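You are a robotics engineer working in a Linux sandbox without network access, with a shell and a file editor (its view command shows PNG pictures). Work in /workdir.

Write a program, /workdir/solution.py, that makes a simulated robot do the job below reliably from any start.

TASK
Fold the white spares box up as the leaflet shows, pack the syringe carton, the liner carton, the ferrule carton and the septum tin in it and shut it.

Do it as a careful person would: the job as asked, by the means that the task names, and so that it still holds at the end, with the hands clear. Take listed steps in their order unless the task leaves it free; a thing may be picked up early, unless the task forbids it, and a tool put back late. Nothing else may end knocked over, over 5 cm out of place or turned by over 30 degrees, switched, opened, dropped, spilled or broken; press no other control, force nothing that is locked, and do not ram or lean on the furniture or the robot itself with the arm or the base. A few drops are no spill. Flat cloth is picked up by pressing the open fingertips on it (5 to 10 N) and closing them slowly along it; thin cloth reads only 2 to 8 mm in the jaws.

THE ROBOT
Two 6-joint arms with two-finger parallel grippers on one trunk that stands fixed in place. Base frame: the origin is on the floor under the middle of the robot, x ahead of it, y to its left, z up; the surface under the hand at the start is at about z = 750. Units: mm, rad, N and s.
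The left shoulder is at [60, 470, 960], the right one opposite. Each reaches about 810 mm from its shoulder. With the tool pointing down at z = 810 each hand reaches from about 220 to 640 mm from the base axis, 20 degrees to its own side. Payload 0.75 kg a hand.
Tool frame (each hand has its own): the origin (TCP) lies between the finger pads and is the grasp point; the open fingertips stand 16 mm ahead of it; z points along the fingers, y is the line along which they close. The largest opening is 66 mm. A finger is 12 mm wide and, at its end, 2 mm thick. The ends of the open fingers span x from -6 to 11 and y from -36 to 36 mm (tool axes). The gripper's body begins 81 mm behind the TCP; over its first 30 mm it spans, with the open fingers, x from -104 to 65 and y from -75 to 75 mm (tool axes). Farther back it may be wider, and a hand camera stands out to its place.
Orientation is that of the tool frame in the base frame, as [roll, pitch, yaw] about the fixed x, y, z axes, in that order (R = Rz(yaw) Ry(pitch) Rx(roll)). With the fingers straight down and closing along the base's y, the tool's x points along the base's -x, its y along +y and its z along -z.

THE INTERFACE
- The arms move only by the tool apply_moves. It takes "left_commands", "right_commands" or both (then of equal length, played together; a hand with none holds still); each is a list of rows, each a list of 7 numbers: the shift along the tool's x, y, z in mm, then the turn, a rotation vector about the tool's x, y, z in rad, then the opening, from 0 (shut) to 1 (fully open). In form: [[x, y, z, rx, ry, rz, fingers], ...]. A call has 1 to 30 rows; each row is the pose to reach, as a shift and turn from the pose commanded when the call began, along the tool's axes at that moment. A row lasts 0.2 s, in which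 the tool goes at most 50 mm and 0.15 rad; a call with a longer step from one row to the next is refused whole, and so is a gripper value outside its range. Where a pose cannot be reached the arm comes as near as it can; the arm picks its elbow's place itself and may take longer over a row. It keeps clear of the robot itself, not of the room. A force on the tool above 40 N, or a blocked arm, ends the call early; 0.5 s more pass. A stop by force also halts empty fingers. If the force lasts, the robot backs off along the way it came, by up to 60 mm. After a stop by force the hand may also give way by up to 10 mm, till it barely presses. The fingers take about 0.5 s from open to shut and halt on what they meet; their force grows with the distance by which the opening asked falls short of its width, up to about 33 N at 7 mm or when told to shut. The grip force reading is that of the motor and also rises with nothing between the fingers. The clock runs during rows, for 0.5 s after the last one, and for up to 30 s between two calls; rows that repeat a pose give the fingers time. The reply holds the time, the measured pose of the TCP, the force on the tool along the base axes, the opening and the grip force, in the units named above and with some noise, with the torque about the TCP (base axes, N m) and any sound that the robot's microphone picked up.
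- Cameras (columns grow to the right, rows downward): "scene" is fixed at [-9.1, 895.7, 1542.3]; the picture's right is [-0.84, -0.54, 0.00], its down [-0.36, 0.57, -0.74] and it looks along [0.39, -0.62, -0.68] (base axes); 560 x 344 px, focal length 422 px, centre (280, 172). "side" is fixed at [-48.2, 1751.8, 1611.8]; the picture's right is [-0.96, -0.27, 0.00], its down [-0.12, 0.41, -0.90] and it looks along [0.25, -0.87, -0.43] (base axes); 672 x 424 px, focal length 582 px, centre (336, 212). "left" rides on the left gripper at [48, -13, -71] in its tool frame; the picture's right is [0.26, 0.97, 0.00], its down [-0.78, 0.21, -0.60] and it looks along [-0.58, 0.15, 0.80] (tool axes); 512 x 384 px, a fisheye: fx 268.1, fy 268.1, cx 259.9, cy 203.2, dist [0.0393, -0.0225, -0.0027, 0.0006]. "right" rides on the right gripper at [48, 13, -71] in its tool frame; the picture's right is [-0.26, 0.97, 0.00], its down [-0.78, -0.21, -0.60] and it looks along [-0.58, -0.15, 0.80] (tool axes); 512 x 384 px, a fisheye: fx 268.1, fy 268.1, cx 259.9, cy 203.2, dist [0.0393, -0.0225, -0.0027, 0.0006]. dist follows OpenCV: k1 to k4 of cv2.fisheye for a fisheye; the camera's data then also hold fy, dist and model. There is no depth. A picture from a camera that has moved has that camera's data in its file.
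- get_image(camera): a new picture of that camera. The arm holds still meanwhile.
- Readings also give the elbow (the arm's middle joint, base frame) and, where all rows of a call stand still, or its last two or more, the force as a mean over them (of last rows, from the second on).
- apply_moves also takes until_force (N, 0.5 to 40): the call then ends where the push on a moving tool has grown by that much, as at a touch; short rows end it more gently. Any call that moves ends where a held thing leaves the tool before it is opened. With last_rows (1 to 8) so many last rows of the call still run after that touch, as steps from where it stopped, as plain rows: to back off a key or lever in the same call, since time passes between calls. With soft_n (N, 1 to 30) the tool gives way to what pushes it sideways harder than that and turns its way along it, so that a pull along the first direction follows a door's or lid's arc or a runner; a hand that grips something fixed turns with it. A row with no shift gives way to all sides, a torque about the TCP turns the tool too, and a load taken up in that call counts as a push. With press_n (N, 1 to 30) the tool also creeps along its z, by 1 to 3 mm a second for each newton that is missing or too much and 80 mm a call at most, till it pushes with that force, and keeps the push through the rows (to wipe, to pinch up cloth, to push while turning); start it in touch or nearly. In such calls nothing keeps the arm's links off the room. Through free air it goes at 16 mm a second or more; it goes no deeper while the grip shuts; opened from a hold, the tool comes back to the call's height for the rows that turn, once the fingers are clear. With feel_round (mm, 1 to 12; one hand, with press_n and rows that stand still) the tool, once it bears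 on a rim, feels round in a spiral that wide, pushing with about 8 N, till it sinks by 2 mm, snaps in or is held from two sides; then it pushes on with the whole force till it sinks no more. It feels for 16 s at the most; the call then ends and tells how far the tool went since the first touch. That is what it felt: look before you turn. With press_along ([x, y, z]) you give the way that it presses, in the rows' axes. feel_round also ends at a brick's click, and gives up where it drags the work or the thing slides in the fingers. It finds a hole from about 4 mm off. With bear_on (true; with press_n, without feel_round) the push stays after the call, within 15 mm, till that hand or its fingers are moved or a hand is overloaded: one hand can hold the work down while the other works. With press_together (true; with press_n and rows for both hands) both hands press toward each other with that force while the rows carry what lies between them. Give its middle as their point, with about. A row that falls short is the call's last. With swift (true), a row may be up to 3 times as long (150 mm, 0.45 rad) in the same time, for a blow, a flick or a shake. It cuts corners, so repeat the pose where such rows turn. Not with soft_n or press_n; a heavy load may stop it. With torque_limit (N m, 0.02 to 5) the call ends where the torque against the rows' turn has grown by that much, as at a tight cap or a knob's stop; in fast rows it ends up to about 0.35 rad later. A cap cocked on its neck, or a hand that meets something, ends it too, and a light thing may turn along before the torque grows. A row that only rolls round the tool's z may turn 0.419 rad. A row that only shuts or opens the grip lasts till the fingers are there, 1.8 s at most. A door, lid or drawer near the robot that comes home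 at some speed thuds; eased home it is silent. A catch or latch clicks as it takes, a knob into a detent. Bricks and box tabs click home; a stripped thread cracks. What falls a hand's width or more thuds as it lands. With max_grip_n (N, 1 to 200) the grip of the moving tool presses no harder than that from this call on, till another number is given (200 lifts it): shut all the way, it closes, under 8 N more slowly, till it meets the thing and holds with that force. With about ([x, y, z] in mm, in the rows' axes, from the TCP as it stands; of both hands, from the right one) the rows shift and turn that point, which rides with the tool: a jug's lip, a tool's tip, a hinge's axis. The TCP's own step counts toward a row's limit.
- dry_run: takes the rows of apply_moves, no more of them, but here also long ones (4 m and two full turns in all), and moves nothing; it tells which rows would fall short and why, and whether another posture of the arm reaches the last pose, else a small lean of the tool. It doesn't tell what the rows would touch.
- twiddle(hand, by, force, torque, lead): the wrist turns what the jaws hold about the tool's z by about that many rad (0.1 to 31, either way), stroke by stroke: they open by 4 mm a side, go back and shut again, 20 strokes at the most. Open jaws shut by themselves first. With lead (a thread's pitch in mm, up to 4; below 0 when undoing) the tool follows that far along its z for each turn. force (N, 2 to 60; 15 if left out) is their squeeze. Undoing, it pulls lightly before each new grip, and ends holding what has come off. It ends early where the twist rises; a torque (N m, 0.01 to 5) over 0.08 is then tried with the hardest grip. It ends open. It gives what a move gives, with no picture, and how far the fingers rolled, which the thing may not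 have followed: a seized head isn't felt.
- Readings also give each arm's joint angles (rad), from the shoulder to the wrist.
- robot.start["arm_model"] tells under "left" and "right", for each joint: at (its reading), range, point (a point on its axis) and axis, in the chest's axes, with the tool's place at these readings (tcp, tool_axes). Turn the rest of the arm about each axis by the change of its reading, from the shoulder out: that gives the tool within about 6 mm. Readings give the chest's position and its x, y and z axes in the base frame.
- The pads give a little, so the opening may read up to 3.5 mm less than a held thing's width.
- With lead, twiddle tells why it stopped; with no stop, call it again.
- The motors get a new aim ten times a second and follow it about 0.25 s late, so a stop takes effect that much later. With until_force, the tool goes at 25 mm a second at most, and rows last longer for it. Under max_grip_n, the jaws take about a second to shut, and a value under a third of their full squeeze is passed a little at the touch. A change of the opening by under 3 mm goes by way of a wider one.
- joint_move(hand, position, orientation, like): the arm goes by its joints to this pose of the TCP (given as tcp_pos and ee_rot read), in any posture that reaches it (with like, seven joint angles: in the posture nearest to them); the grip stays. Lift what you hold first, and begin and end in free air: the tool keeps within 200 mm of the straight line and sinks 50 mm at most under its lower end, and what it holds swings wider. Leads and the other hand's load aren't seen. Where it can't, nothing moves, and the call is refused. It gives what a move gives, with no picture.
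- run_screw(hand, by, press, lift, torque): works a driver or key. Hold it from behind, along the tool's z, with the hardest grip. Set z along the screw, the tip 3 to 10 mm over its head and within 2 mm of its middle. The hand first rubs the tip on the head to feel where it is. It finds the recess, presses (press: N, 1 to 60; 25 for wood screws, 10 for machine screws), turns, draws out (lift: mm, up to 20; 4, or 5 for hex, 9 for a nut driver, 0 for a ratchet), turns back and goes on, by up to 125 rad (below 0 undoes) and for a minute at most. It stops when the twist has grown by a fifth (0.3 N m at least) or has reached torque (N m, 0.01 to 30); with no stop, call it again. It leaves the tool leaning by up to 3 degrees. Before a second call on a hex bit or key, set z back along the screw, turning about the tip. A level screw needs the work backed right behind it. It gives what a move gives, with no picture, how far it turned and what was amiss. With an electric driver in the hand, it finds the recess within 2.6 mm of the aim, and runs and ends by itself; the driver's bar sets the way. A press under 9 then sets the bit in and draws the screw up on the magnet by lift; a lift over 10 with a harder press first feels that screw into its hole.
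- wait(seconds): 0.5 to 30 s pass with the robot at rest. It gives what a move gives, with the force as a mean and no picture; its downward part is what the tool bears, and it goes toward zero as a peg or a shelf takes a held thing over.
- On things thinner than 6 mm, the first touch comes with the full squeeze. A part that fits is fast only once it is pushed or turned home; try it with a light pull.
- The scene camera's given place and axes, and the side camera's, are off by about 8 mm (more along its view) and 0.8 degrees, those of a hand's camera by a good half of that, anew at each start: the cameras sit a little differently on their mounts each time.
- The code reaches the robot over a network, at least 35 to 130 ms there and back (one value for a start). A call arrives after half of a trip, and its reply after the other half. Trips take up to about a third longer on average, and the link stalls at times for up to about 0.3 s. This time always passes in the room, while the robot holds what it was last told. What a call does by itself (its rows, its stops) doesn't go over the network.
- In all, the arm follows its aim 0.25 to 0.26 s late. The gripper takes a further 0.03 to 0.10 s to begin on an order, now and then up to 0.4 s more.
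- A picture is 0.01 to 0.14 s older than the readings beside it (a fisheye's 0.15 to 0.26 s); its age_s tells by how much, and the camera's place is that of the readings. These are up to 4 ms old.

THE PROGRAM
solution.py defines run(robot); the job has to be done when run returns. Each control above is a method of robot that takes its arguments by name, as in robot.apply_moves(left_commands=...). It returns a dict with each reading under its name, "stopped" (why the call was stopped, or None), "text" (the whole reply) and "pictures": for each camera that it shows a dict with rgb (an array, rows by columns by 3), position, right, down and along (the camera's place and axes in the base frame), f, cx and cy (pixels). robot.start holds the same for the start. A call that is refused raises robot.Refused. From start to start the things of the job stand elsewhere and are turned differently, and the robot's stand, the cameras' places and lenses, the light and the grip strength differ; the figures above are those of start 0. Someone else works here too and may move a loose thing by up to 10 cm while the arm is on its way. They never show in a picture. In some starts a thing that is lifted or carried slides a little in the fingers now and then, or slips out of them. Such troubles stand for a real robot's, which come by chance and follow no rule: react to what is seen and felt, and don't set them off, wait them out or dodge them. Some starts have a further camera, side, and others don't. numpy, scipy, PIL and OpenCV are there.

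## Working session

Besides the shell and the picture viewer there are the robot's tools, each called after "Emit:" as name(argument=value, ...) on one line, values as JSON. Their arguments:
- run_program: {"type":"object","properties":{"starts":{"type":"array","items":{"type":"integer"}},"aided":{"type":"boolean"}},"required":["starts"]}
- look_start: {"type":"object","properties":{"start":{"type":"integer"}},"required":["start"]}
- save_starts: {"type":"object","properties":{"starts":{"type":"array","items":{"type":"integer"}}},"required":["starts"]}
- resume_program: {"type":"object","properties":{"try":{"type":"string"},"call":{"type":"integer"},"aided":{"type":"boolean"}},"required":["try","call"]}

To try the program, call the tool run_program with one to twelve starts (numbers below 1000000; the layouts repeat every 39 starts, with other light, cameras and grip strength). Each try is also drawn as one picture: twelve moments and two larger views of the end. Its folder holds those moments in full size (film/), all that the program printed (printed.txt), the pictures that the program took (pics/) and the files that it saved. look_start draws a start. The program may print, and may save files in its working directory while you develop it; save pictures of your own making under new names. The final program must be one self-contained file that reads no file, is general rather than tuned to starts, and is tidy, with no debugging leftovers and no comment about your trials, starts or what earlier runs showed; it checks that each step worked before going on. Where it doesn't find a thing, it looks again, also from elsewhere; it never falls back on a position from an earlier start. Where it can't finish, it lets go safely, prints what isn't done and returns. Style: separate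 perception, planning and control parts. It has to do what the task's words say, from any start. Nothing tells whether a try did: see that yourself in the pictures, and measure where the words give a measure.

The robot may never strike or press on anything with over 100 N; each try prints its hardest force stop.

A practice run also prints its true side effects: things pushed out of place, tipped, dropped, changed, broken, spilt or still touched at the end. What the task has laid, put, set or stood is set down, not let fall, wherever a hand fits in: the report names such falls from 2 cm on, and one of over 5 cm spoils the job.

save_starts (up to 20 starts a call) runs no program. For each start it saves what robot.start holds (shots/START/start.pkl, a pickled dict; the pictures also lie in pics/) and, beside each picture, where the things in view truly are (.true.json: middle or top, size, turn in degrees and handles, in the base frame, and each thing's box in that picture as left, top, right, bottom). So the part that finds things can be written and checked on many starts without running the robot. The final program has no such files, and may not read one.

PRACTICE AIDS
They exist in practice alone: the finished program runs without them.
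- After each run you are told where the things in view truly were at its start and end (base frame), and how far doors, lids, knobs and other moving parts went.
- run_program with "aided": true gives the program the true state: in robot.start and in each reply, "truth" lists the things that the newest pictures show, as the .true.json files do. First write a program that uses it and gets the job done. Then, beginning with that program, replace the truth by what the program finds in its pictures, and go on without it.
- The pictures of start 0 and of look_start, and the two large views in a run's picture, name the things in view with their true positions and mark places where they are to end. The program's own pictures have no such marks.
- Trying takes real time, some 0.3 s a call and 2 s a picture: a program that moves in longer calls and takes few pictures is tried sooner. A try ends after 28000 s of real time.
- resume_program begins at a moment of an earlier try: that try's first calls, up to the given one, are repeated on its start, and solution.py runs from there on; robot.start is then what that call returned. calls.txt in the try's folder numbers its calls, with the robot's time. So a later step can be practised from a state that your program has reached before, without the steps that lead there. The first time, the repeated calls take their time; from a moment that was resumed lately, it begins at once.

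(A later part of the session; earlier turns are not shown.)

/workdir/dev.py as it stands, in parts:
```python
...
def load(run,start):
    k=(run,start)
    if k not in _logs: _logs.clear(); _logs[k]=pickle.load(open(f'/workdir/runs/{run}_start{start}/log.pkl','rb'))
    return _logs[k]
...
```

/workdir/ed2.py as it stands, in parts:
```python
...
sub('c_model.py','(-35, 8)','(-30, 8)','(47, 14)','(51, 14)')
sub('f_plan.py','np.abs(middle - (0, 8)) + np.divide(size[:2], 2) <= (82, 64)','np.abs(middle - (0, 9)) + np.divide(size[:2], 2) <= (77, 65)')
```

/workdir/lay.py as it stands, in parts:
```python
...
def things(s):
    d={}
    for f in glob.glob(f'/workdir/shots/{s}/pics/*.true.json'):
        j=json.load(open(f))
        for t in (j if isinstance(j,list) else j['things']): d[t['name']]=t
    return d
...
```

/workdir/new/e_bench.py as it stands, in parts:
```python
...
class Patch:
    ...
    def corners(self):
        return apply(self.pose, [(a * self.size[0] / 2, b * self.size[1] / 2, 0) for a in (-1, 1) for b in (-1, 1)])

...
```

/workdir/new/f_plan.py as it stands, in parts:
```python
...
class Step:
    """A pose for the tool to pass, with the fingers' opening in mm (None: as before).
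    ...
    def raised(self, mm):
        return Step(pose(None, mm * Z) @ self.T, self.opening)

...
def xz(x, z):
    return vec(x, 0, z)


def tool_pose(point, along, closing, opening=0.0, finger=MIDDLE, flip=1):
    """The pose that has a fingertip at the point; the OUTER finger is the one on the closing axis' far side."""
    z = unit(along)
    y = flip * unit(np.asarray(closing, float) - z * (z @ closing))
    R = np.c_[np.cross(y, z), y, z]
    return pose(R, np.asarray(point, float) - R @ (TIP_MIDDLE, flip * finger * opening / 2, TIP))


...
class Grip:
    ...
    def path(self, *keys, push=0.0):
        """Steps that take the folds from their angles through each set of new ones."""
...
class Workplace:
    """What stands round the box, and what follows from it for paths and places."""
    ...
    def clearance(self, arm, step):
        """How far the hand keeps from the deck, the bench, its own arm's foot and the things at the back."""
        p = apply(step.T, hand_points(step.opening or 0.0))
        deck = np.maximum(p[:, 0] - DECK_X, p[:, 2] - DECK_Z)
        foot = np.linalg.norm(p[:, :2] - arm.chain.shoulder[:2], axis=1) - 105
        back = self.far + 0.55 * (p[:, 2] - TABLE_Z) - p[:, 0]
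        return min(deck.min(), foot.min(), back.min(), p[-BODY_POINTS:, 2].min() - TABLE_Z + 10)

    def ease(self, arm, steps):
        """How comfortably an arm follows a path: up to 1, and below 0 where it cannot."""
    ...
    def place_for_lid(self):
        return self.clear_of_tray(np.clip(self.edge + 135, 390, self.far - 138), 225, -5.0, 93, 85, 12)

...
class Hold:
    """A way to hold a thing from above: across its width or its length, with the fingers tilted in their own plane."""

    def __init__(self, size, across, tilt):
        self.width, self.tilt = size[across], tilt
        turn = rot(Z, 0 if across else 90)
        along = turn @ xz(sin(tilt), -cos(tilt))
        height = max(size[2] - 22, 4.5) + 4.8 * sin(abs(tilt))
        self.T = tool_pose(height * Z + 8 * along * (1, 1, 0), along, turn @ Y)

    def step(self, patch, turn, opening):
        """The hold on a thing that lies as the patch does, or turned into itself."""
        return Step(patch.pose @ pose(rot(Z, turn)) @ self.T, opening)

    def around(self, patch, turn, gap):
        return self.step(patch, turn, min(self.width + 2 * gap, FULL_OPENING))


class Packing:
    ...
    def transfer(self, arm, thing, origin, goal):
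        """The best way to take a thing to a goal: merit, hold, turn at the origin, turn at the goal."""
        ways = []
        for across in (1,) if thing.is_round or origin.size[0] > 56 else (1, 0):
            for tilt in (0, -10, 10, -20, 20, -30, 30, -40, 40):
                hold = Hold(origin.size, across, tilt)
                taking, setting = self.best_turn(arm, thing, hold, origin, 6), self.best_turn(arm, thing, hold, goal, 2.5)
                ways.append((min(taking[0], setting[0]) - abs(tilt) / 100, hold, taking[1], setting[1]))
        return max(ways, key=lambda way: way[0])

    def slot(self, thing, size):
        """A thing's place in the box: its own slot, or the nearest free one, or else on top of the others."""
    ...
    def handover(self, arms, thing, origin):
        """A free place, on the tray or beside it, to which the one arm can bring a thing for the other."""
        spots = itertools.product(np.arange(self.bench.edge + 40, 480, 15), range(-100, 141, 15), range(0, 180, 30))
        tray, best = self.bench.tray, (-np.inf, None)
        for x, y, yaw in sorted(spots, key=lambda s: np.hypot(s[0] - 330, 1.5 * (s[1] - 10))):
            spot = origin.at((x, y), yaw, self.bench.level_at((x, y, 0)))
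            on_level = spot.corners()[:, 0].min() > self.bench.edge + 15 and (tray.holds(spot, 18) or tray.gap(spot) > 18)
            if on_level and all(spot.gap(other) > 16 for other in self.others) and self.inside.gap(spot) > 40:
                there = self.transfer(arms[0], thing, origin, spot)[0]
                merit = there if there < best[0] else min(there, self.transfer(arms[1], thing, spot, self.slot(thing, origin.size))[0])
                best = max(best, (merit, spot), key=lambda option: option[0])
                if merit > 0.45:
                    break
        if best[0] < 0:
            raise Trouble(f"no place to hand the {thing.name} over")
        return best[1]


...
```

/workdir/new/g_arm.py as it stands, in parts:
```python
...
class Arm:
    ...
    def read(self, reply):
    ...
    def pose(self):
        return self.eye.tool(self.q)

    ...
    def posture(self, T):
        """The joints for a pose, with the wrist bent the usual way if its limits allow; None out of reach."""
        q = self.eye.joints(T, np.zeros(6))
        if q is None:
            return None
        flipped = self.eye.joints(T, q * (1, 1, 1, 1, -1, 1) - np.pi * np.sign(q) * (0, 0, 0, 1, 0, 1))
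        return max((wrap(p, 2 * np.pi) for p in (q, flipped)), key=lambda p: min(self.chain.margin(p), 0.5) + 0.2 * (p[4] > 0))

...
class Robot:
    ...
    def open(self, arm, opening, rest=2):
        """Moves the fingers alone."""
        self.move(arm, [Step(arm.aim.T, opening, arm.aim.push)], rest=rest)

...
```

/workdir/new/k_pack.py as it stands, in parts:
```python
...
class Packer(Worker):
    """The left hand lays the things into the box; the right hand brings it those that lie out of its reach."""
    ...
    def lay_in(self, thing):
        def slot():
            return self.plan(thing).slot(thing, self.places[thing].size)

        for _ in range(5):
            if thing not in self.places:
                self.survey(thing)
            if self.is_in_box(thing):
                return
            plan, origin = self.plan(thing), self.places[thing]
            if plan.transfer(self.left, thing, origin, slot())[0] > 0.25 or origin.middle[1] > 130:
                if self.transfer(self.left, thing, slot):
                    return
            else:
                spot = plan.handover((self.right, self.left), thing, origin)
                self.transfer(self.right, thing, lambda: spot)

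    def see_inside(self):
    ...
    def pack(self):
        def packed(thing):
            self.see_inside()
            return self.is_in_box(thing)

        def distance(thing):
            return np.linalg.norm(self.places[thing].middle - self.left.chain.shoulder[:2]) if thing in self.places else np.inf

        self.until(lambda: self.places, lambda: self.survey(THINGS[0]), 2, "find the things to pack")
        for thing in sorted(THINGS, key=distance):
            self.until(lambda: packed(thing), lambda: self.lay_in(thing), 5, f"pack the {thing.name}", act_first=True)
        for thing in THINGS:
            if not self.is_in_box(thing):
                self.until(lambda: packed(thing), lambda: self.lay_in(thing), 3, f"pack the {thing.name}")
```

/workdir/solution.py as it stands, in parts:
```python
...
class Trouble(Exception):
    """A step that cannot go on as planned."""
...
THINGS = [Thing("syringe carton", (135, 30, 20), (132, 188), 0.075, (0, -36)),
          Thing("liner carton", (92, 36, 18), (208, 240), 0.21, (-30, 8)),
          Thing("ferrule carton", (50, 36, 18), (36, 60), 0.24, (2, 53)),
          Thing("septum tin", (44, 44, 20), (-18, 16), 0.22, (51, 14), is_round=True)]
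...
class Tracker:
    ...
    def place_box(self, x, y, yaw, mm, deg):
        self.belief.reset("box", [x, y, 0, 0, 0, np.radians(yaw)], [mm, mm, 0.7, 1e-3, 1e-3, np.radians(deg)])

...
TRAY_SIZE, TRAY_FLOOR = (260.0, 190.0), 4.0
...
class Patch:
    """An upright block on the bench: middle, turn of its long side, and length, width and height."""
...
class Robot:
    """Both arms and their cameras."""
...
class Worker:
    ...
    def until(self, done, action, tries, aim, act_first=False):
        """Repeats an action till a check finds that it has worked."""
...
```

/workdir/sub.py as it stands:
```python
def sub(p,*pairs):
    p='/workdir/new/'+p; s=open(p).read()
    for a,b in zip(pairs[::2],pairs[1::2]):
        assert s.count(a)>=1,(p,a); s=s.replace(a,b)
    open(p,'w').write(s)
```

```bash
cd /workdir; python3 - <<'E'
import sys; sys.path.insert(0,'/workdir'); from lay import things
for s in (37,27,29,8,17):
    print(s,{k:(v.get('centre') or v.get('top'),v.get('yaw'),v.get('size')) for k,v in things(s).items() if 'box' not in k})
E
grep -h BENCH runs/0[89]*/more.txt | head -40; SKIP=go HIDE='sl sr lf rf lb rb f t i' ./tq 094 339 533 580 | cut -c1-140
```

```text
37 {'syringe carton': ([609.0, -129.0, 764.0], -91.0, [135.0, 30.0, 20.0]), 'liner carton': ([529.0, -115.0, 763.0], -96.0, [92.0, 36.0, 18.0]), 'ferrule carton': ([447.0, -80.0, 763.0], -89.0, [50.0, 36.0, 18.0]), 'septum tin': ([443.0, -167.0, 764.0], -93.0, [44.0, 44.0, 20.0]), 'grey picking tray': ([521.0, -125.0, 756.0], -93.0, [190.0, 260.0, 12.0]), 'headspace cap': ([705.0, -114.0, 821.0], -90.0, [21.0, 22.0, 11.0])}
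27 {'syringe carton': ([502.0, -40.0, 764.0], -25.0, [135.0, 30.0, 20.0]), 'liner carton': ([457.0, -107.0, 763.0], -30.0, [92.0, 36.0, 18.0]), 'ferrule carton': ([390.0, -168.0, 763.0], -23.0, [50.0, 36.0, 18.0]), 'septum tin': ([468.0, -207.0, 764.0], -27.0, [44.0, 44.0, 20.0]), 'grey picking tray': ([462.0, -119.0, 756.0], -27.0, [190.0, 260.0, 12.0])}
29 {'syringe carton': ([413.0, -184.0, 764.0], 69.0, [135.0, 30.0, 20.0]), 'liner carton': ([482.0, -224.0, 763.0], 64.0, [92.0, 36.0, 18.0]), 'ferrule carton': ([547.0, -287.0, 763.0], 71.0, [50.0, 36.0, 18.0]), 'septum tin': ([581.0, -207.0, 764.0], 67.0, [44.0, 44.0, 20.0]), 'grey picking tray': ([494.0, -218.0, 756.0], 67.0, [190.0, 260.0, 12.0])}
8 {'syringe carton': ([551.0, -108.0, 764.0], -87.0, [135.0, 30.0, 20.0]), 'liner carton': ([471.0, -99.0, 763.0], -92.0, [92.0, 36.0, 18.0]), 'ferrule carton': ([387.0, -68.0, 763.0], -85.0, [50.0, 36.0, 18.0]), 'septum tin': ([387.0, -155.0, 764.0], -89.0, [44.0, 44.0, 20.0]), 'grey picking tray': ([463.0, -109.0, 756.0], -89.0, [190.0, 260.0, 12.0])}
17 {'syringe carton': ([456.0, -182.0, 764.0], 156.0, [135.0, 30.0, 20.0]), 'liner carton': ([500.0, -115.0, 763.0], 151.0, [92.0, 36.0, 18.0]), 'ferrule carton': ([565.0, -53.0, 763.0], 158.0, [50.0, 36.0, 18.0]), 'septum tin': ([487.0, -15.0, 764.0], 154.0, [44.0, 44.0, 20.0]), 'grey picking tray': ([494.0, -103.0, 756.0], 154.0, [190.0, 260.0, 12.0])}
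BENCH edge 180 tray [ 392. -132.] 148.0 ([392.0, -135.0, 756.0], 57.0)
BENCH edge 274 tray [448. -96.] 6.0 ([447.0, -97.0, 756.0], 96.0)
BENCH edge 180 tray [384. -40.] 140.0 ([385.0, -44.0, 756.0], 50.0)
BENCH edge 180 tray [ 368. -176.] 154.0 ([370.0, -179.0, 756.0], 64.0)
BENCH edge 180 tray [348.   4.] 168.0 ([347.0, 1.0, 756.0], 79.0)
BENCH edge 180 tray [ 396. -124.] 140.0 ([395.0, -127.0, 756.0], 50.0)
BENCH edge 274 tray [ 460. -184.] 4.0 ([461.0, -192.0, 756.0], 94.0)
BENCH edge 180 tray [ 424. -260.] 104.0 ([422.0, -269.0, 756.0], 13.0)
BENCH edge 275 tray [500. -88.] 174.0 ([503.0, -81.0, 756.0], 85.0)
BENCH edge 180 tray [ 368. -264.] 100.0 ([366.0, -273.0, 756.0], 10.0)
BENCH edge 277 tray [488. -44.] 134.0 ([481.0, -56.0, 756.0], 42.0)
BENCH edge 272 tray [ 524. -120.] 178.0 ([521.0, -125.0, 756.0], 87.0)
BENCH edge 276 tray [ 456. -152.] 82.0 ([453.0, -156.0, 756.0], 171.0)
BENCH edge 223 tray [ 392. -100.] 58.0 ([397.0, -100.0, 756.0], 149.0)
BENCH edge 180 tray [420. -44.] 10.0 ([417.0, -46.0, 756.0], 99.0)
BENCH edge 222 tray [ 416. -224.] 166.0 ([419.0, -231.0, 756.0], 76.0)
BENCH edge 227 tray [ 428. -108.] 150.0 ([431.0, -109.0, 756.0], 61.0)
BENCH edge 221 tray [ 400. -208.] 110.0 ([411.0, -211.0, 756.0], 20.0)
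BENCH edge 224 tray [464.  12.] 72.0 ([470.0, 14.0, 756.0], 163.0)
BENCH edge 180 tray [ 408. -136.] 100.0 ([406.0, -138.0, 756.0], 10.0)
BENCH edge 227 tray [ 460. -116.] 64.0 ([462.0, -119.0, 756.0], 153.0)
BENCH edge 275 tray [ 492. -216.] 156.0 ([494.0, -218.0, 756.0], 67.0)
BENCH edge 227 tray [448. -76.] 48.0 ([452.0, -79.0, 756.0], 139.0)
BENCH edge 221 tray [ 392. -124.] 86.0 ([395.0, -126.0, 756.0], 176.0)
STATE wings call 533 1123s cpu 135 real 1546
536 THING syri [505. -40.] y155 w30 m1.2 [3. 0.] z764 tilt0 [ 135. -261.]
536 THING line [ 459. -107.] y150 w36 m0.5 [2. 0.] z763 tilt0 [  94. -331.]
536 THING ferr [ 392. -167.] y157 w36 m1.0 [2. 1.] z763 tilt0 [  31. -397.]
536 THING sept [ 469. -207.] y161 w44 m0.2 [1. 0.] z764 tilt0 [ 111. -431.]
Trying again to pack the syringe carton: no place to hand the syringe carton over
537 let_go L(5,97,264 w66 F-4) R(66,-342,251 w66 F-2) @387,230,0,y-4 
538 let_go R(67,-341,255 w66 F0) 
539 jump L(6,97,264 w66 F4) 
540 jump R(67,-341,250 w66 F-2) 
542 SEE see_inside l 25 0.79 d(2,-0,y-0) t84/80!! i95/99!!
Trying again to pack the syringe carton: no place to hand the syringe carton over
544 let_go L(1,-5,154 w66 F-8) R(67,-340,248 w66 F1) 
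546 let_go L(14,-2,213 w66 F-6) 
547 let_go R(67,-339,250 w66 F-8) 
548 jump L(15,-2,212 w66 F4) 
549 jump R(67,-339,248 w66 F4) 
551 SEE see_inside l 25 0.81 d(1,-0,y-0) t85/80!!
Trying again to pack the syringe carton: no place to hand the syringe carton over
553 let_go L(-3,-0,152 w66 F-6) R(68,-339,244 w66 F-0) 
555 let_go L(10,-1,208 w66 F-7) 
556 let_go R(69,-339,246 w66 F-7) 
557 jump L(9,-0,207 w66 F5) 
558 jump R(69,-339,244 w66 F6) 
560 SEE see_inside l 27 0.86 d(1,-0,y-0) t85/80!!
Trying again to pack the syringe carton: no place to hand the syringe carton over
562 let_go L(-1,-2,150 w66 F-5) R(68,-339,239 w66 F1) 
564 let_go L(10,-1,210 w66 F-5) 
565 let_go R(69,-338,242 w66 F-0) 
566 jump L(11,-1,210 w66 F3) 
567 jump R(69,-338,238 w66 F1) 
569 SEE see_inside l 28 0.87 d(1,-0,y-0) t84/80!!
Trying again to pack the syringe carton: no place to hand the syringe carton over
571 let_go L(-2,0,150 w66 F-7) R(68,-338,235 w66 F0) 
573 let_go L(11,-0,210 w66 F-5) 
574 let_go R(68,-338,237 w66 F-8) 
575 jump L(11,-0,209 w66 F4) 
576 jump R(68,-338,235 w66 F4) 
578 SEE see_inside l 27 0.86 d(1,-1,y-0) t84/80!!
Trouble in pack: could not pack the syringe carton
580 let_go L(-2,-2,152 w66 F-6) 
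```

```bash
cd /workdir; python3 - <<'E'
import glob,re,json,sys
sys.path.insert(0,'/workdir'); from lay import things
E={}
for f in sorted(glob.glob('runs/*/more.txt')):
    m=re.search(r'BENCH edge (\d+)',open(f).read())
    if m: E[int(f.split('start')[1].split('/')[0].split('_')[0])%39]=int(m.group(1))
print(sorted(E.items()))
for s in range(39):
    T=things(s); b=T['white spares box']['centre']; t=T.get('grey picking tray',{}).get('centre')
    print(s,E.get(s),b[:2],t and t[:2],end=' ; ')
json.dump(E,open('edges.json','w'))
E
```

```text
[(0, 180), (1, 276), (2, 274), (3, 180), (4, 223), (6, 180), (7, 180), (9, 222), (11, 227), (12, 180), (13, 221), (14, 180), (16, 180), (17, 264), (18, 180), (19, 224), (21, 274), (22, 180), (24, 180), (27, 227), (29, 275), (31, 227), (32, 275), (33, 221), (34, 180), (36, 277), (37, 272)]
0 180 [412.0, 257.0] [392.0, -135.0] ; 1 276 [455.0, 260.0] [453.0, -156.0] ; 2 274 [460.0, 215.0] [447.0, -97.0] ; 3 180 [389.0, 211.0] [343.0, -122.0] ; 4 223 [398.0, 273.0] [397.0, -100.0] ; 5 None [435.0, 283.0] [474.0, -102.0] ; 6 180 [367.0, 315.0] [385.0, -44.0] ; 7 180 [377.0, 279.0] [417.0, -46.0] ; 8 None [434.0, 267.0] [463.0, -109.0] ; 9 222 [392.0, 211.0] [419.0, -231.0] ; 10 None [393.0, 181.0] [418.0, -131.0] ; 11 227 [451.0, 300.0] [431.0, -109.0] ; 12 180 [348.0, 249.0] None ; 13 221 [459.0, 167.0] [411.0, -211.0] ; 14 180 [374.0, 104.0] [373.0, -255.0] ; 15 None [431.0, 269.0] [451.0, -132.0] ; 16 180 [375.0, 393.0] [347.0, 1.0] ; 17 264 [490.0, 296.0] [494.0, -103.0] ; 18 180 [346.0, 263.0] None ; 19 224 [396.0, 392.0] [470.0, 14.0] ; 20 None [379.0, 278.0] [392.0, -124.0] ; 21 274 [472.0, 215.0] [462.0, -191.0] ; 22 180 [342.0, 217.0] [406.0, -138.0] ; 23 None [445.0, 290.0] [461.0, -139.0] ; 24 180 [341.0, 173.0] [422.0, -269.0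] ; 25 None [348.0, 224.0] [342.0, -160.0] ; 26 None [415.0, 230.0] [388.0, -114.0] ; 27 227 [404.0, 256.0] [462.0, -119.0] ; 28 None [381.0, 252.0] [394.0, -152.0] ; 29 275 [484.0, 197.0] [494.0, -218.0] ; 30 None [377.0, 207.0] [385.0, -136.0] ; 31 227 [442.0, 306.0] [452.0, -79.0] ; 32 275 [481.0, 277.0] None ; 33 221 [434.0, 235.0] [395.0, -126.0] ; 34 180 [374.0, 211.0] [366.0, -273.0] ; 35 None [484.0, 242.0] [468.0, -181.0] ; 36 277 [470.0, 337.0] [481.0, -57.0] ; 37 272 [454.0, 216.0] [521.0, -125.0] ; 38 None [356.0, 263.0] [410.0, -182.0] ; 
```

```bash
cd /workdir; cat > ed3.py <<'E'
from sub import sub
sub('f_plan.py','''        """A free place, on the tray or beside it, to which the one arm can bring a thing for the other."""''','''        """A free place, on the tray or beside it, to which the one arm can bring a thing for the other, after its merit."""''',
'''        if best[0] < 0:
            raise Trouble(f"no place to hand the {thing.name} over")
        return best[1]
''','''        return best
''')
sub('k_pack.py','''            if plan.transfer(self.left, thing, origin, slot())[0] > 0.25 or origin.middle[1] > 130:
                if self.transfer(self.left, thing, slot):
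                    return
            else:
                spot = plan.handover((self.right, self.left), thing, origin)
                self.transfer(self.right, thing, lambda: spot)
''','''            direct = plan.transfer(self.left, thing, origin, slot())[0]
            is_handy = direct > 0.25 or origin.middle[1] > 130
            merit, spot = (direct, None) if is_handy else plan.handover((self.right, self.left), thing, origin)
            if merit > max(direct, 0):
                self.transfer(self.right, thing, lambda: spot)
            elif self.transfer(self.left, thing, slot):
                return
''',
'''        for thing in sorted(THINGS, key=distance):
            self.until(lambda: packed(thing), lambda: self.lay_in(thing), 5, f"pack the {thing.name}", act_first=True)
''','''        for thing in sorted(THINGS, key=distance):
            with suppress(Trouble):     # it may be easier once the others are out of the way
                self.until(lambda: packed(thing), lambda: self.lay_in(thing), 3, f"pack the {thing.name}", act_first=True)
''','''self.lay_in(thing), 3, f"pack the {thing.name}")''','''self.lay_in(thing), 4, f"pack the {thing.name}")''')
E
python3 ed3.py; ./mk; cat > pk.py <<'E'
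import sys,pickle,time,json,numpy as np
sys.path.insert(0,'/workdir'); from lay import things
g={'__name__':'s'}; exec(open('solution.py').read(),g); globals().update({k:v for k,v in g.items() if k[0]!='_'})
d=pickle.load(open('runs/094_start339/state_wings.pkl','rb'))
class L: start={**d['start'],'pictures':None}
R=Robot(L); b=Workplace(); R.tracker.belief.x,R.tracker.belief.P=d['x'],d['P']
E={5:224,8:275,10:224,15:224,20:180,23:275,25:180,26:224,28:180,30:180,35:275,38:180,**{int(k):v for k,v in json.load(open('edges.json')).items()}}
for s in map(int,sys.argv[1:]):
    T=things(s); t=T.get('grey picking tray')
    if not t or any(th.name not in T for th in THINGS): print(s,'no truth'); continue
    b.edge=E[s]; b.tray=Patch(t['centre'][:2],t['yaw']+90,d['tray'][2]); R.tracker.place_box(*b.place_for_lid(),1,1)
    P=Packer(R,b); P.places={th:Patch(T[th.name]['centre'][:2],T[th.name]['yaw'],th.size,TRAY_FLOOR) for th in THINGS}
    out=''; t0=time.time()
    for th in sorted(THINGS,key=lambda th:np.linalg.norm(P.places[th].middle-R.left.chain.shoulder[:2])):
        plan,o=P.plan(th),P.places[th]; sl=plan.slot(th,o.size); m=plan.transfer(R.left,th,o,sl)[0]; out+=f" | {th.name[:4]} {m:.2f}"
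        if m<=0.25:
            h,spot=plan.handover((R.right,R.left),th,o); out+=f" H{h:.2f}"+('!!!' if max(h,m)<0.25 else '')
        P.places[th]=sl
    print(s,np.round(b.place_for_lid()),out,f"{time.time()-t0:.0f}s",flush=True)
E
time (timeout 300 python3 pk.py $(seq 0 19) > pk1.txt & timeout 300 python3 pk.py $(seq 20 38) > pk2.txt; wait); cat pk1.txt pk2.txt
```

```text
ok
0 [390. 225.  -5.]  | ferr 0.80 | sept 0.63 | line -2.00 H0.95 | syri -2.00 H0.85 1s
1 [411. 225.  -5.]  | syri -0.44 H0.85 | line -2.00 H0.80 | ferr -2.00 H0.90 | sept -2.00 H1.00 3s
2 [409. 225.  -5.]  | ferr 0.70 | line -0.04 H0.79 | sept 0.16 H0.90 | syri -2.00 H0.39 12s
3 [390. 225.  -5.]  | ferr 0.38 | line 0.60 | sept 0.11 H0.96 | syri -0.07 H0.85 2s
4 [390. 225.  -5.]  | syri 0.65 | line 0.50 | ferr -0.17 H0.90 | sept -2.00 H1.00 2s
5 [390. 225.  -5.]  | syri 0.35 | line -0.50 H0.80 | ferr -2.00 H0.90 | sept -2.00 H1.00 2s
6 [390. 225.  -5.]  | syri 0.85 | line 0.03 H0.80 | sept 0.52 | ferr -0.01 H0.90 1s
7 [390. 225.  -5.]  | syri 0.75 | sept 0.72 | line 0.50 | ferr -0.28 H0.86 1s
8 [410. 225.  -5.]  | ferr 0.70 | line -2.00 H0.79 | sept -0.02 H0.90 | syri -2.00 H0.45 2s
9 [390. 225.  -5.]  | ferr -0.91 H1.00 | sept -2.00 H1.00 | line -2.00 H0.95 | syri -2.00 H0.85 2s
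10 [390. 225.  -5.]  | ferr 0.70 | sept 0.29 | line -2.00 H0.84 | syri -2.00 H0.84 1s
11 [390. 225.  -5.]  | syri 0.46 | line -2.00 H0.80 | sept -2.00 H0.90 | ferr -2.00 H0.90 2s
12 no truth
13 [390. 225.  -5.]  | sept 0.31 | ferr 0.13 H1.00 | line -2.00 H0.95 | syri -2.00 H0.85 1s
14 [390. 225.  -5.]  | syri -2.00 H0.85 | line -2.00 H0.80 | ferr -2.00 H0.90 | sept -2.00 H1.00 2s
15 [390. 225.  -5.]  | sept 0.60 | line -1.01 H1.00 | ferr -2.00 H0.80 | syri -2.00 H0.85 1s
16 [390. 225.  -5.]  | ferr 1.00 | sept 1.00 | line 0.95 | syri 0.57 1s
17 [399. 225.  -5.]  | sept 0.70 | ferr -2.00 H0.47 | line -2.00 H0.90 | syri -2.00 H0.85 1s
18 no truth
19 [390. 267.  -5.]  | syri 0.75 | line 0.69 | ferr 0.52 | sept 0.19 H0.90 1s
20 [390. 225.  -5.]  | sept 0.87 | ferr 0.12 H0.90 | line -2.00 H0.95 | syri -2.00 H0.85 1s
21 [409. 225.  -5.]  | ferr -0.13 H1.00 | line -2.00 H0.95 | sept -2.00 H1.00 | syri -2.00 H0.85 2s
22 [390. 225.  -5.]  | syri -0.14 H0.83 | line -2.00 H0.80 | ferr -2.00 H0.90 | sept -2.00 H0.90 3s
23 [410. 225.  -5.]  | sept 0.70 | ferr -2.00 H0.71 | line -2.00 H0.95 | syri -2.00 H0.85 1s
24 [390. 225.  -5.]  | syri -2.00 H0.85 | line -2.00 H0.80 | ferr -2.00 H0.90 | sept -2.00 H1.00 2s
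25 [390. 225.  -5.]  | syri 0.42 | line -2.00 H0.80 | ferr -2.00 H0.90 | sept -2.00 H0.96 2s
26 [390. 225.  -5.]  | sept 0.90 | ferr 0.71 | line -2.00 H0.75 | syri -2.00 H0.67 1s
27 [390. 225.  -5.]  | syri 0.26 | line -0.22 H0.80 | ferr -2.00 H0.90 | sept -2.00 H1.00 2s
28 [390. 225.  -5.]  | syri -0.15 H0.85 | line -2.00 H0.80 | sept -2.00 H1.00 | ferr -2.00 H0.90 2s
29 [410. 225.  -5.]  | syri -2.00 H0.85 | line -2.00 H0.80 | sept -2.00 H0.90 | ferr -2.00 H0.90 2s
30 [390. 225.  -5.]  | ferr 0.70 | line -0.17 H0.95 | sept 0.19 H1.00 | syri -2.00 H0.85 2s
31 [390. 225.  -5.]  | ferr 0.52 | syri 0.49 | line 0.41 | sept -2.00 H1.00 2s
32 no truth
33 [390. 225.  -5.]  | sept 0.87 | ferr 0.42 | line -2.00 H0.61 | syri -2.00 H0.61 1s
34 [390. 225.  -5.]  | sept -0.36 H1.00 | ferr -2.00 H1.00 | line -2.00 H0.95 | syri -2.00 H0.85 2s
35 [410. 225.  -5.]  | sept 0.26 | ferr -2.00 H0.88 | line -2.00 H0.95 | syri -2.00 H0.85 1s
36 [412. 225.  -5.]  | ferr 0.80 | sept 0.80 | line -2.00 H0.80 | syri -2.00 H0.48 1s
37 [407. 225.  -5.]  | ferr 0.07 H1.00 | sept -2.00 H1.00 | line -2.00 H0.80 | syri -2.00 H-0.52!!! 11s
38 [390. 225.  -5.]  | syri -2.00 H0.85 | line -2.00 H0.80 | ferr -2.00 H0.90 | sept -2.00 H1.00 2s
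real	0m42.202s
user	1m16.525s
sys	0m0.237s
```

```bash
cd /workdir; cat > p37.py <<'E'
exec(open('pk.py').read().split('for s in map')[0])
s=37; T=things(s); t=T['grey picking tray']; b.edge=E[s]; b.tray=Patch(t['centre'][:2],t['yaw']+90,d['tray'][2]); R.tracker.place_box(*b.place_for_lid(),1,1)
th=THINGS[0]; o=Patch(T[th.name]['centre'][:2],T[th.name]['yaw'],th.size,TRAY_FLOOR); arm=R.right
for off in (0,20,35,45):
  for turn in (0,180):
    row=''
    for tilt in (-40,-30,-20,-10,0,10,20,30,40):
        h=Hold(o.size,1,tilt); st=h.around(o,turn,6); st=Step(pose(None,(0,-off,0))@st.T,st.opening); q=arm.posture(st.T); q2=arm.posture(st.raised(75).T)
        row+=f" {tilt}:{b.ease(arm,[st,st.raised(75)]):.2f}(c{b.clearance(arm,st):.0f} e{-1 if q is None else q[2]:.2f},{-1 if q2 is None else q2[2]:.2f})" if q is not None else ''
    print(off,turn,row)
E
python3 p37.py
```

```text
0 0  -40:-1.87(c-28 e0.73,0.73) -30:-0.98(c-15 e0.57,0.52)
0 180  30:-0.22(c-3 e0.54,0.47) 40:-0.87(c-13 e0.71,0.70)
20 0  -40:-1.87(c-28 e0.81,0.81) -30:-0.98(c-15 e0.69,0.65) -20:-2.00(c-2 e0.46,-1.00)
20 180  20:-2.00(c6 e0.40,-1.00) 30:-0.22(c-3 e0.67,0.62) 40:-0.87(c-13 e0.80,0.79)
35 0  -40:-1.87(c-28 e0.86,0.85) -30:-0.98(c-15 e0.76,0.72) -20:-0.14(c-2 e0.58,0.49)
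35 180  20:-0.00(c6 e0.55,0.43) 30:-0.22(c-3 e0.74,0.70) 40:-0.87(c-13 e0.85,0.84)
45 0  -40:-1.87(c-28 e0.89,0.88) -30:-0.98(c-15 e0.80,0.76) -20:-0.14(c-2 e0.65,0.56)
45 180  20:0.13(c6 e0.62,0.52) 30:-0.22(c-3 e0.78,0.74) 40:-0.87(c-13 e0.88,0.87)
```

```bash
cd /workdir; cat > ed4.py <<'E'
from sub import sub
sub('f_plan.py','''        back = self.far + 0.55''','''        back = max(self.far, self.tray.corners()[:, 0].max() + 5 if self.tray else 0) + 0.55''')
sub('k_pack.py','max(direct, 0):','max(direct, -0.3):')
E
python3 ed4.py; ./mk; python3 pk.py 37 27; python3 -c "
print([(s,s%39) for s in (313,321,323,339,341)])"; timeout 250 python3 mock.py 0 | tail -5
```

```text
ok
37 [407. 225.  -5.]  | ferr 0.07 H1.00 | sept -2.00 H1.00 | line -2.00 H0.80 | syri -2.00 H-0.31!!! 12s
27 [390. 225.  -5.]  | syri 0.26 | line -0.22 H0.80 | ferr -2.00 H0.90 | sept -2.00 H1.00 2s
[(313, 1), (321, 9), (323, 11), (339, 27), (341, 29)]
mock 0 edge 225 770 s 366 calls
MOCK l fer [393. 287.]; MOCK l sep [435. 240.]; MOCK r lin [331.  20.]; MOCK l lin [354. 248.]; MOCK r syr [331.  20.]; MOCK l syr [376. 200.]; MOCK ease 1.0
```

```bash
cd /workdir; cat > ed5.py <<'E'
from sub import sub
sub('f_plan.py','''    """A way to hold a thing from above: across its width or its length, with the fingers tilted in their own plane."""

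    def __init__(self, size, across, tilt):''','''    """A way to hold a thing from above: across its width or its length, with the fingers tilted in their own plane,
    at its middle or so far from it."""

    def __init__(self, size, across, tilt, off=0.0):''',
'''tool_pose(height * Z + 8 * along * (1, 1, 0), along, turn @ Y)''','''tool_pose(xz(off, height) + 8 * along * (1, 1, 0), along, turn @ Y)''',
'''            for tilt in (0, -10, 10, -20, 20, -30, 30, -40, 40):
                hold = Hold(origin.size, across, tilt)
''','''            for tilt, off in [(tilt, 0) for tilt in (0, -10, 10, -20, 20, -30, 30, -40, 40)] + ends:
                hold = Hold(origin.size, across, tilt, off)
''','''min(taking[0], setting[0]) - abs(tilt) / 100, hold''','''min(taking[0], setting[0]) - abs(tilt) / 100 - abs(off) / 150, hold''',
'''        ways = []
        for across''','''        ways, ends = [], [(-25, 36), (25, -36)] if origin.size[0] > 120 else []
        for across''')
E
python3 ed5.py; ./mk; python3 pk.py 37 27 2 8 36 17
```

```text
ok
37 [407. 225.  -5.]  | ferr 0.07 H1.00 | sept -2.00 H1.00 | line -2.00 H0.80 | syri -2.00 H-0.25!!! 10s
27 [390. 225.  -5.]  | syri 0.29 | line -0.22 H0.80 | ferr -2.00 H0.90 | sept -2.00 H1.00 2s
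2 [409. 225.  -5.]  | ferr 0.70 | line -0.04 H0.79 | sept 0.16 H0.90 | syri -2.00 H0.39 10s
8 [410. 225.  -5.]  | ferr 0.70 | line -2.00 H0.79 | sept -0.02 H0.90 | syri -2.00 H0.45 2s
36 [412. 225.  -5.]  | ferr 0.80 | sept 0.80 | line -2.00 H0.80 | syri -2.00 H0.48 1s
17 [399. 225.  -5.]  | sept 0.70 | ferr -2.00 H0.47 | line -2.00 H0.90 | syri -2.00 H0.85 1s
```

```bash
cd /workdir; python3 - <<'E'
from sub import sub
sub('k_pack.py','max(direct, -0.3):','max(direct, -0.4):')
E
./mk; rm -rf new_bak5; cp -r new new_bak5
```

```text
ok
```

Emit:
run_program(starts=[313,321,323,339,341,349,314,328,348,326], aided=true)

```text
start 313: the program ran to its end; ended at 522 s after 293 calls; force stops 1, the hardest at 40 N; side effects: none; picture: runs/095_start313/film.png
truly, at the start (base frame, mm): white spares box middle [455.0, 260.0, 751.0], turned 32.0 degrees; syringe carton middle [467.0, -69.0, 764.0], turned -7.0 degrees; white spares box inside top [454.0, 262.0, 753.0], turned 32.0 degrees; liner carton middle [444.0, -146.0, 763.0], turned -12.0 degrees; ferrule carton middle [399.0, -224.0, 763.0], turned -5.0 degrees; septum tin middle [485.0, -238.0, 764.0], turned -9.0 degrees; grey picking tray middle [453.0, -156.0, 756.0], turned -9.0 degrees; white spares box left side middle [354.0, 198.0, 751.0], turned to 0.0 degrees (shut 90.0, open 0.0); white spares box left back ear middle [298.0, 290.0, 751.0], turned to 0.0 degrees (shut 90.0, open 0.0); white spares box left front ear middle [411.0, 107.0, 751.0], turned to -0.0 degrees (shut 90.0, open 0.0); white spares box back wall middle [398.0, 352.0, 751.0], turned to -0.0 degrees (shut 90.0, open 0.0); white spares box front wall middle [512.0, 168.0, 751.0], turned to -0.0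 degrees (shut 90.0, open 0.0); white spares box wall top middle [527.0, 143.0, 751.0], turned to -0.0 degrees (shut 90.0, open 0.0); white spares box left lid wing middle [250.0, 386.0, 751.0], turned to 0.0 degrees (shut 90.0, open 0.0); white spares box inner wall middle [543.0, 118.0, 751.0], turned to -0.0 degrees (shut 90.0, open 0.0); headspace cap middle [705.0, -114.0, 821.0], turned -90.0 degrees
truly, at the end (base frame, mm): white spares box middle [455.0, 310.0, 752.0], turned 5.0 degrees; syringe carton middle [467.0, -69.0, 764.0], turned -7.0 degrees; white spares box inside top [455.0, 311.0, 753.0], turned 5.0 degrees; liner carton middle [444.0, -146.0, 763.0], turned -12.0 degrees; ferrule carton middle [399.0, -224.0, 763.0], turned -5.0 degrees; septum tin middle [485.0, -238.0, 764.0], turned -9.0 degrees; white spares box right front ear middle [563.0, 212.0, 777.0], turned to -5.1 degrees (shut 90.0, open 0.0); white spares box right side middle [550.0, 318.0, 778.0], turned to 80.4 degrees (shut 90.0, open 0.0); white spares box front wall middle [465.0, 202.0, 752.0], turned to 0.3 degrees (shut 90.0, open 0.0); white spares box wall top middle [467.0, 172.0, 752.0], turned to 0.0 degrees (shut 90.0, open 0.0); white spares box left front ear middle [367.0, 194.0, 777.0], turned to -2.5 degrees (shut 90.0, open 0.0); white spares box left side middle [358.0, 301.0, 778.0], turned to 77.4 degrees (shut 90.0, open 0.0); white spares box right back ear middle [514.0, 398.0, 783.0], turned to 81.5 degrees (shut 90.0, open 0.0); white spares box inner wall middle [470.0, 143.0, 752.0], turned to -0.1 degrees (shut 90.0, open 0.0); white spares box left back ear middle [379.0, 383.0, 784.0], turned to 86.8 degrees (shut 90.0, open 0.0); white spares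 box back wall middle [445.0, 417.0, 752.0], turned to -0.2 degrees (shut 90.0, open 0.0)
truly, parts that move: white spares box left side turns from 90 (shut) to 0 (open) degrees: 0 at the start, 0 to 143.5 on the way, 77.4 at the end; white spares box left back ear turns from 90 (shut) to 0 (open) degrees: 0 at the start, -15.8 to 160.6 on the way, 86.8 at the end; white spares box left front ear turns from 90 (shut) to 0 (open) degrees: -0 at the start, -15.4 to 0.4 on the way, -2.5 at the end; white spares box back wall turns from 90 (shut) to 0 (open) degrees: -0 at the start, -1.5 to 0.2 on the way, -0.2 at the end; white spares box front wall turns from 90 (shut) to 0 (open) degrees: -0 at the start, -0 to 1.3 on the way, 0.3 at the end; white spares box wall top turns from 90 (shut) to 0 (open) degrees: -0 at the start, -0.1 to 0.1 on the way, 0 at the end; white spares box left lid wing turns from 90 (shut) to 0 (open) degrees: 0 at the start, 0 to 0.1 on the way, 0.1 at the end; white spares box inner wall turns from 90 (shut) to 0 (open) degrees: -0 at the start, -0.1 to -0 on the way, -0.1 at the end

start 321: the program ran to its end; ended at 1220 s after 563 calls; force stops 1, the hardest at 43 N; side effects: none; picture: runs/095_start321/film.png
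truly, at the start (base frame, mm): white spares box middle [392.0, 211.0, 751.0], turned -6.0 degrees; syringe carton middle [505.0, -252.0, 764.0], turned -102.0 degrees; white spares box inside top [392.0, 212.0, 753.0], turned -6.0 degrees; liner carton middle [429.0, -223.0, 763.0], turned -107.0 degrees; ferrule carton middle [355.0, -172.0, 763.0], turned -100.0 degrees; septum tin middle [335.0, -257.0, 764.0], turned -104.0 degrees; white spares box front wall middle [381.0, 103.0, 751.0], turned to -0.0 degrees (shut 90.0, open 0.0); white spares box wall top middle [378.0, 73.0, 751.0], turned to -0.0 degrees (shut 90.0, open 0.0); white spares box inner wall middle [375.0, 44.0, 751.0], turned to -0.0 degrees (shut 90.0, open 0.0); white spares box left front ear middle [263.0, 116.0, 751.0], turned to -0.0 degrees (shut 90.0, open 0.0); white spares box left side middle [274.0, 223.0, 751.0], turned to 0.0 degrees (shut 90.0, open 0.0); white spares box right front ear middle [498.0, 92.0, 751.0], turned to -0.0 degrees (shut 90.0, open 0.0); white spares box right side middle [509.0, 199.0, 751.0], turned to 0.0 degrees (shut 90.0, open 0.0); grey picking tray middle [419.0, -231.0, 756.0], turned -104.0 degrees; white spares box back wall middle [403.0, 318.0, 751.0], turned to -0.0 degrees (shut 90.0, open 0.0); white spares box left back ear middle [285.0, 330.0, 751.0], turned to 0.0 degrees (shut 90.0, open 0.0)
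truly, at the end (base frame, mm): white spares box middle [391.0, 201.0, 751.0], turned -5.0 degrees; syringe carton middle [387.0, 169.0, 763.0], turned -6.0 degrees; white spares box inside top [391.0, 202.0, 753.0], turned -5.0 degrees; liner carton middle [361.0, 218.0, 762.0], turned 178.0 degrees; ferrule carton middle [400.0, 260.0, 762.0], turned 173.0 degrees; septum tin middle [444.0, 214.0, 763.0], turned 180.0 degrees; white spares box left front ear middle [322.0, 128.0, 778.0], turned to 89.6 degrees (shut 90.0, open 0.0); white spares box wall top middle [384.0, 122.0, 805.0], turned to 79.5 degrees (shut 90.0, open 0.0); white spares box front wall middle [383.0, 119.0, 778.0], turned to 89.6 degrees (shut 90.0, open 0.0); white spares box inner wall middle [384.0, 126.0, 780.0], turned to 99.6 degrees (shut 90.0, open 0.0); white spares box lid flap middle [384.0, 130.0, 778.0], turned to 86.6 degrees (shut 90.0, open 0.0); white spares box left side middle [300.0, 209.0, 778.0], turned to 89.5 degrees (shut 90.0, open 0.0); white spares box left lid wing middle [305.0, 212.0, 782.0], turned to 91.1 degrees (shut 90.0, open 0.0); white spares box lid middle [392.0, 207.0, 802.0], turned to 93.3 degrees (shut 90.0, open 0.0); white spares box right front ear middle [446.0, 117.0, 778.0], turned to 89.6 degrees (shut 90.0, open 0.0); white spares box left back ear middle [336.0, 284.0, 778.0], turned to 89.5 degrees (shut 90.0, open 0.0)
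truly, parts that move: white spares box front wall turns from 90 (shut) to 0 (open) degrees: -0 at the start, -0 to 95.2 on the way, 89.6 at the end; white spares box wall top turns from 90 (shut) to 0 (open) degrees: -0 at the start, -0.1 to 80.2 on the way, 79.5 at the end; white spares box inner wall turns from 90 (shut) to 0 (open) degrees: -0 at the start, -0 to 110.7 on the way, 99.6 at the end; white spares box left front ear turns from 90 (shut) to 0 (open) degrees: -0 at the start, -17.8 to 160.7 on the way, 89.6 at the end; white spares box left side turns from 90 (shut) to 0 (open) degrees: 0 at the start, 0 to 144.4 on the way, 89.5 at the end; white spares box right front ear turns from 90 (shut) to 0 (open) degrees: -0 at the start, -6.5 to 158.5 on the way, 89.6 at the end; white spares box right side turns from 90 (shut) to 0 (open) degrees: 0 at the start, 0 to 139.1 on the way, 89.5 at the end; white spares box back wall turns from 90 (shut) to 0 (open) degrees: -0 at the start, -1.4 to 90.6 on the way, 88.2 at the end

start 323: the program ran to its end; ended at 1208 s after 533 calls; force stops 0; side effects: none; picture: runs/095_start323/film.png
truly, at the start (base frame, mm): white spares box middle [451.0, 300.0, 751.0], turned 6.0 degrees; syringe carton middle [354.0, -67.0, 764.0], turned 63.0 degrees; white spares box inside top [451.0, 302.0, 753.0], turned 6.0 degrees; liner carton middle [419.0, -114.0, 763.0], turned 58.0 degrees; ferrule carton middle [478.0, -183.0, 763.0], turned 65.0 degrees; septum tin middle [519.0, -106.0, 764.0], turned 61.0 degrees; grey picking tray middle [431.0, -109.0, 756.0], turned 61.0 degrees; white spares box left front ear middle [345.0, 181.0, 751.0], turned to -0.0 degrees (shut 90.0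, open 0.0); headspace cap middle [655.0, -64.0, 821.0], turned -90.0 degrees; lab beaker middle [665.0, -150.0, 797.0], turned -90.0 degrees; white spares box left side middle [333.0, 288.0, 751.0], turned to 0.0 degrees (shut 90.0, open 0.0); headspace vial middle [655.0, -64.0, 787.0], turned -90.0 degrees; white spares box wall top middle [465.0, 163.0, 751.0], turned to -0.0 degrees (shut 90.0, open 0.0); white spares box front wall middle [462.0, 193.0, 751.0], turned to -0.0 degrees (shut 90.0, open 0.0); white spares box inner wall middle [468.0, 134.0, 751.0], turned to -0.0 degrees (shut 90.0, open 0.0); headspace cap middle [663.0, -12.0, 821.0], turned -90.0 degrees
truly, at the end (base frame, mm): white spares box middle [384.0, 207.0, 751.0], turned -3.0 degrees; syringe carton middle [383.0, 172.0, 763.0], turned 177.0 degrees; white spares box inside top [384.0, 209.0, 753.0], turned -3.0 degrees; liner carton middle [357.0, 222.0, 762.0], turned -4.0 degrees; ferrule carton middle [386.0, 263.0, 762.0], turned 176.0 degrees; septum tin middle [436.0, 224.0, 763.0], turned 105.0 degrees; white spares box left front ear middle [317.0, 133.0, 778.0], turned to 89.6 degrees (shut 90.0, open 0.0); white spares box wall top middle [380.0, 129.0, 805.0], turned to 81.9 degrees (shut 90.0, open 0.0); white spares box front wall middle [379.0, 126.0, 778.0], turned to 89.5 degrees (shut 90.0, open 0.0); white spares box lid flap middle [380.0, 137.0, 783.0], turned to 87.9 degrees (shut 90.0, open 0.0); white spares box inner wall middle [380.0, 133.0, 779.0], turned to 97.2 degrees (shut 90.0, open 0.0); white spares box left lid wing middle [298.0, 216.0, 785.0], turned to 90.3 degrees (shut 90.0, open 0.0); white spares box left side middle [293.0, 213.0, 778.0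], turned to 89.2 degrees (shut 90.0, open 0.0); white spares box lid middle [385.0, 214.0, 805.0], turned to 91.8 degrees (shut 90.0, open 0.0); white spares box right front ear middle [442.0, 125.0, 778.0], turned to 89.6 degrees (shut 90.0, open 0.0); white spares box left back ear middle [327.0, 289.0, 778.0], turned to 90.6 degrees (shut 90.0, open 0.0)
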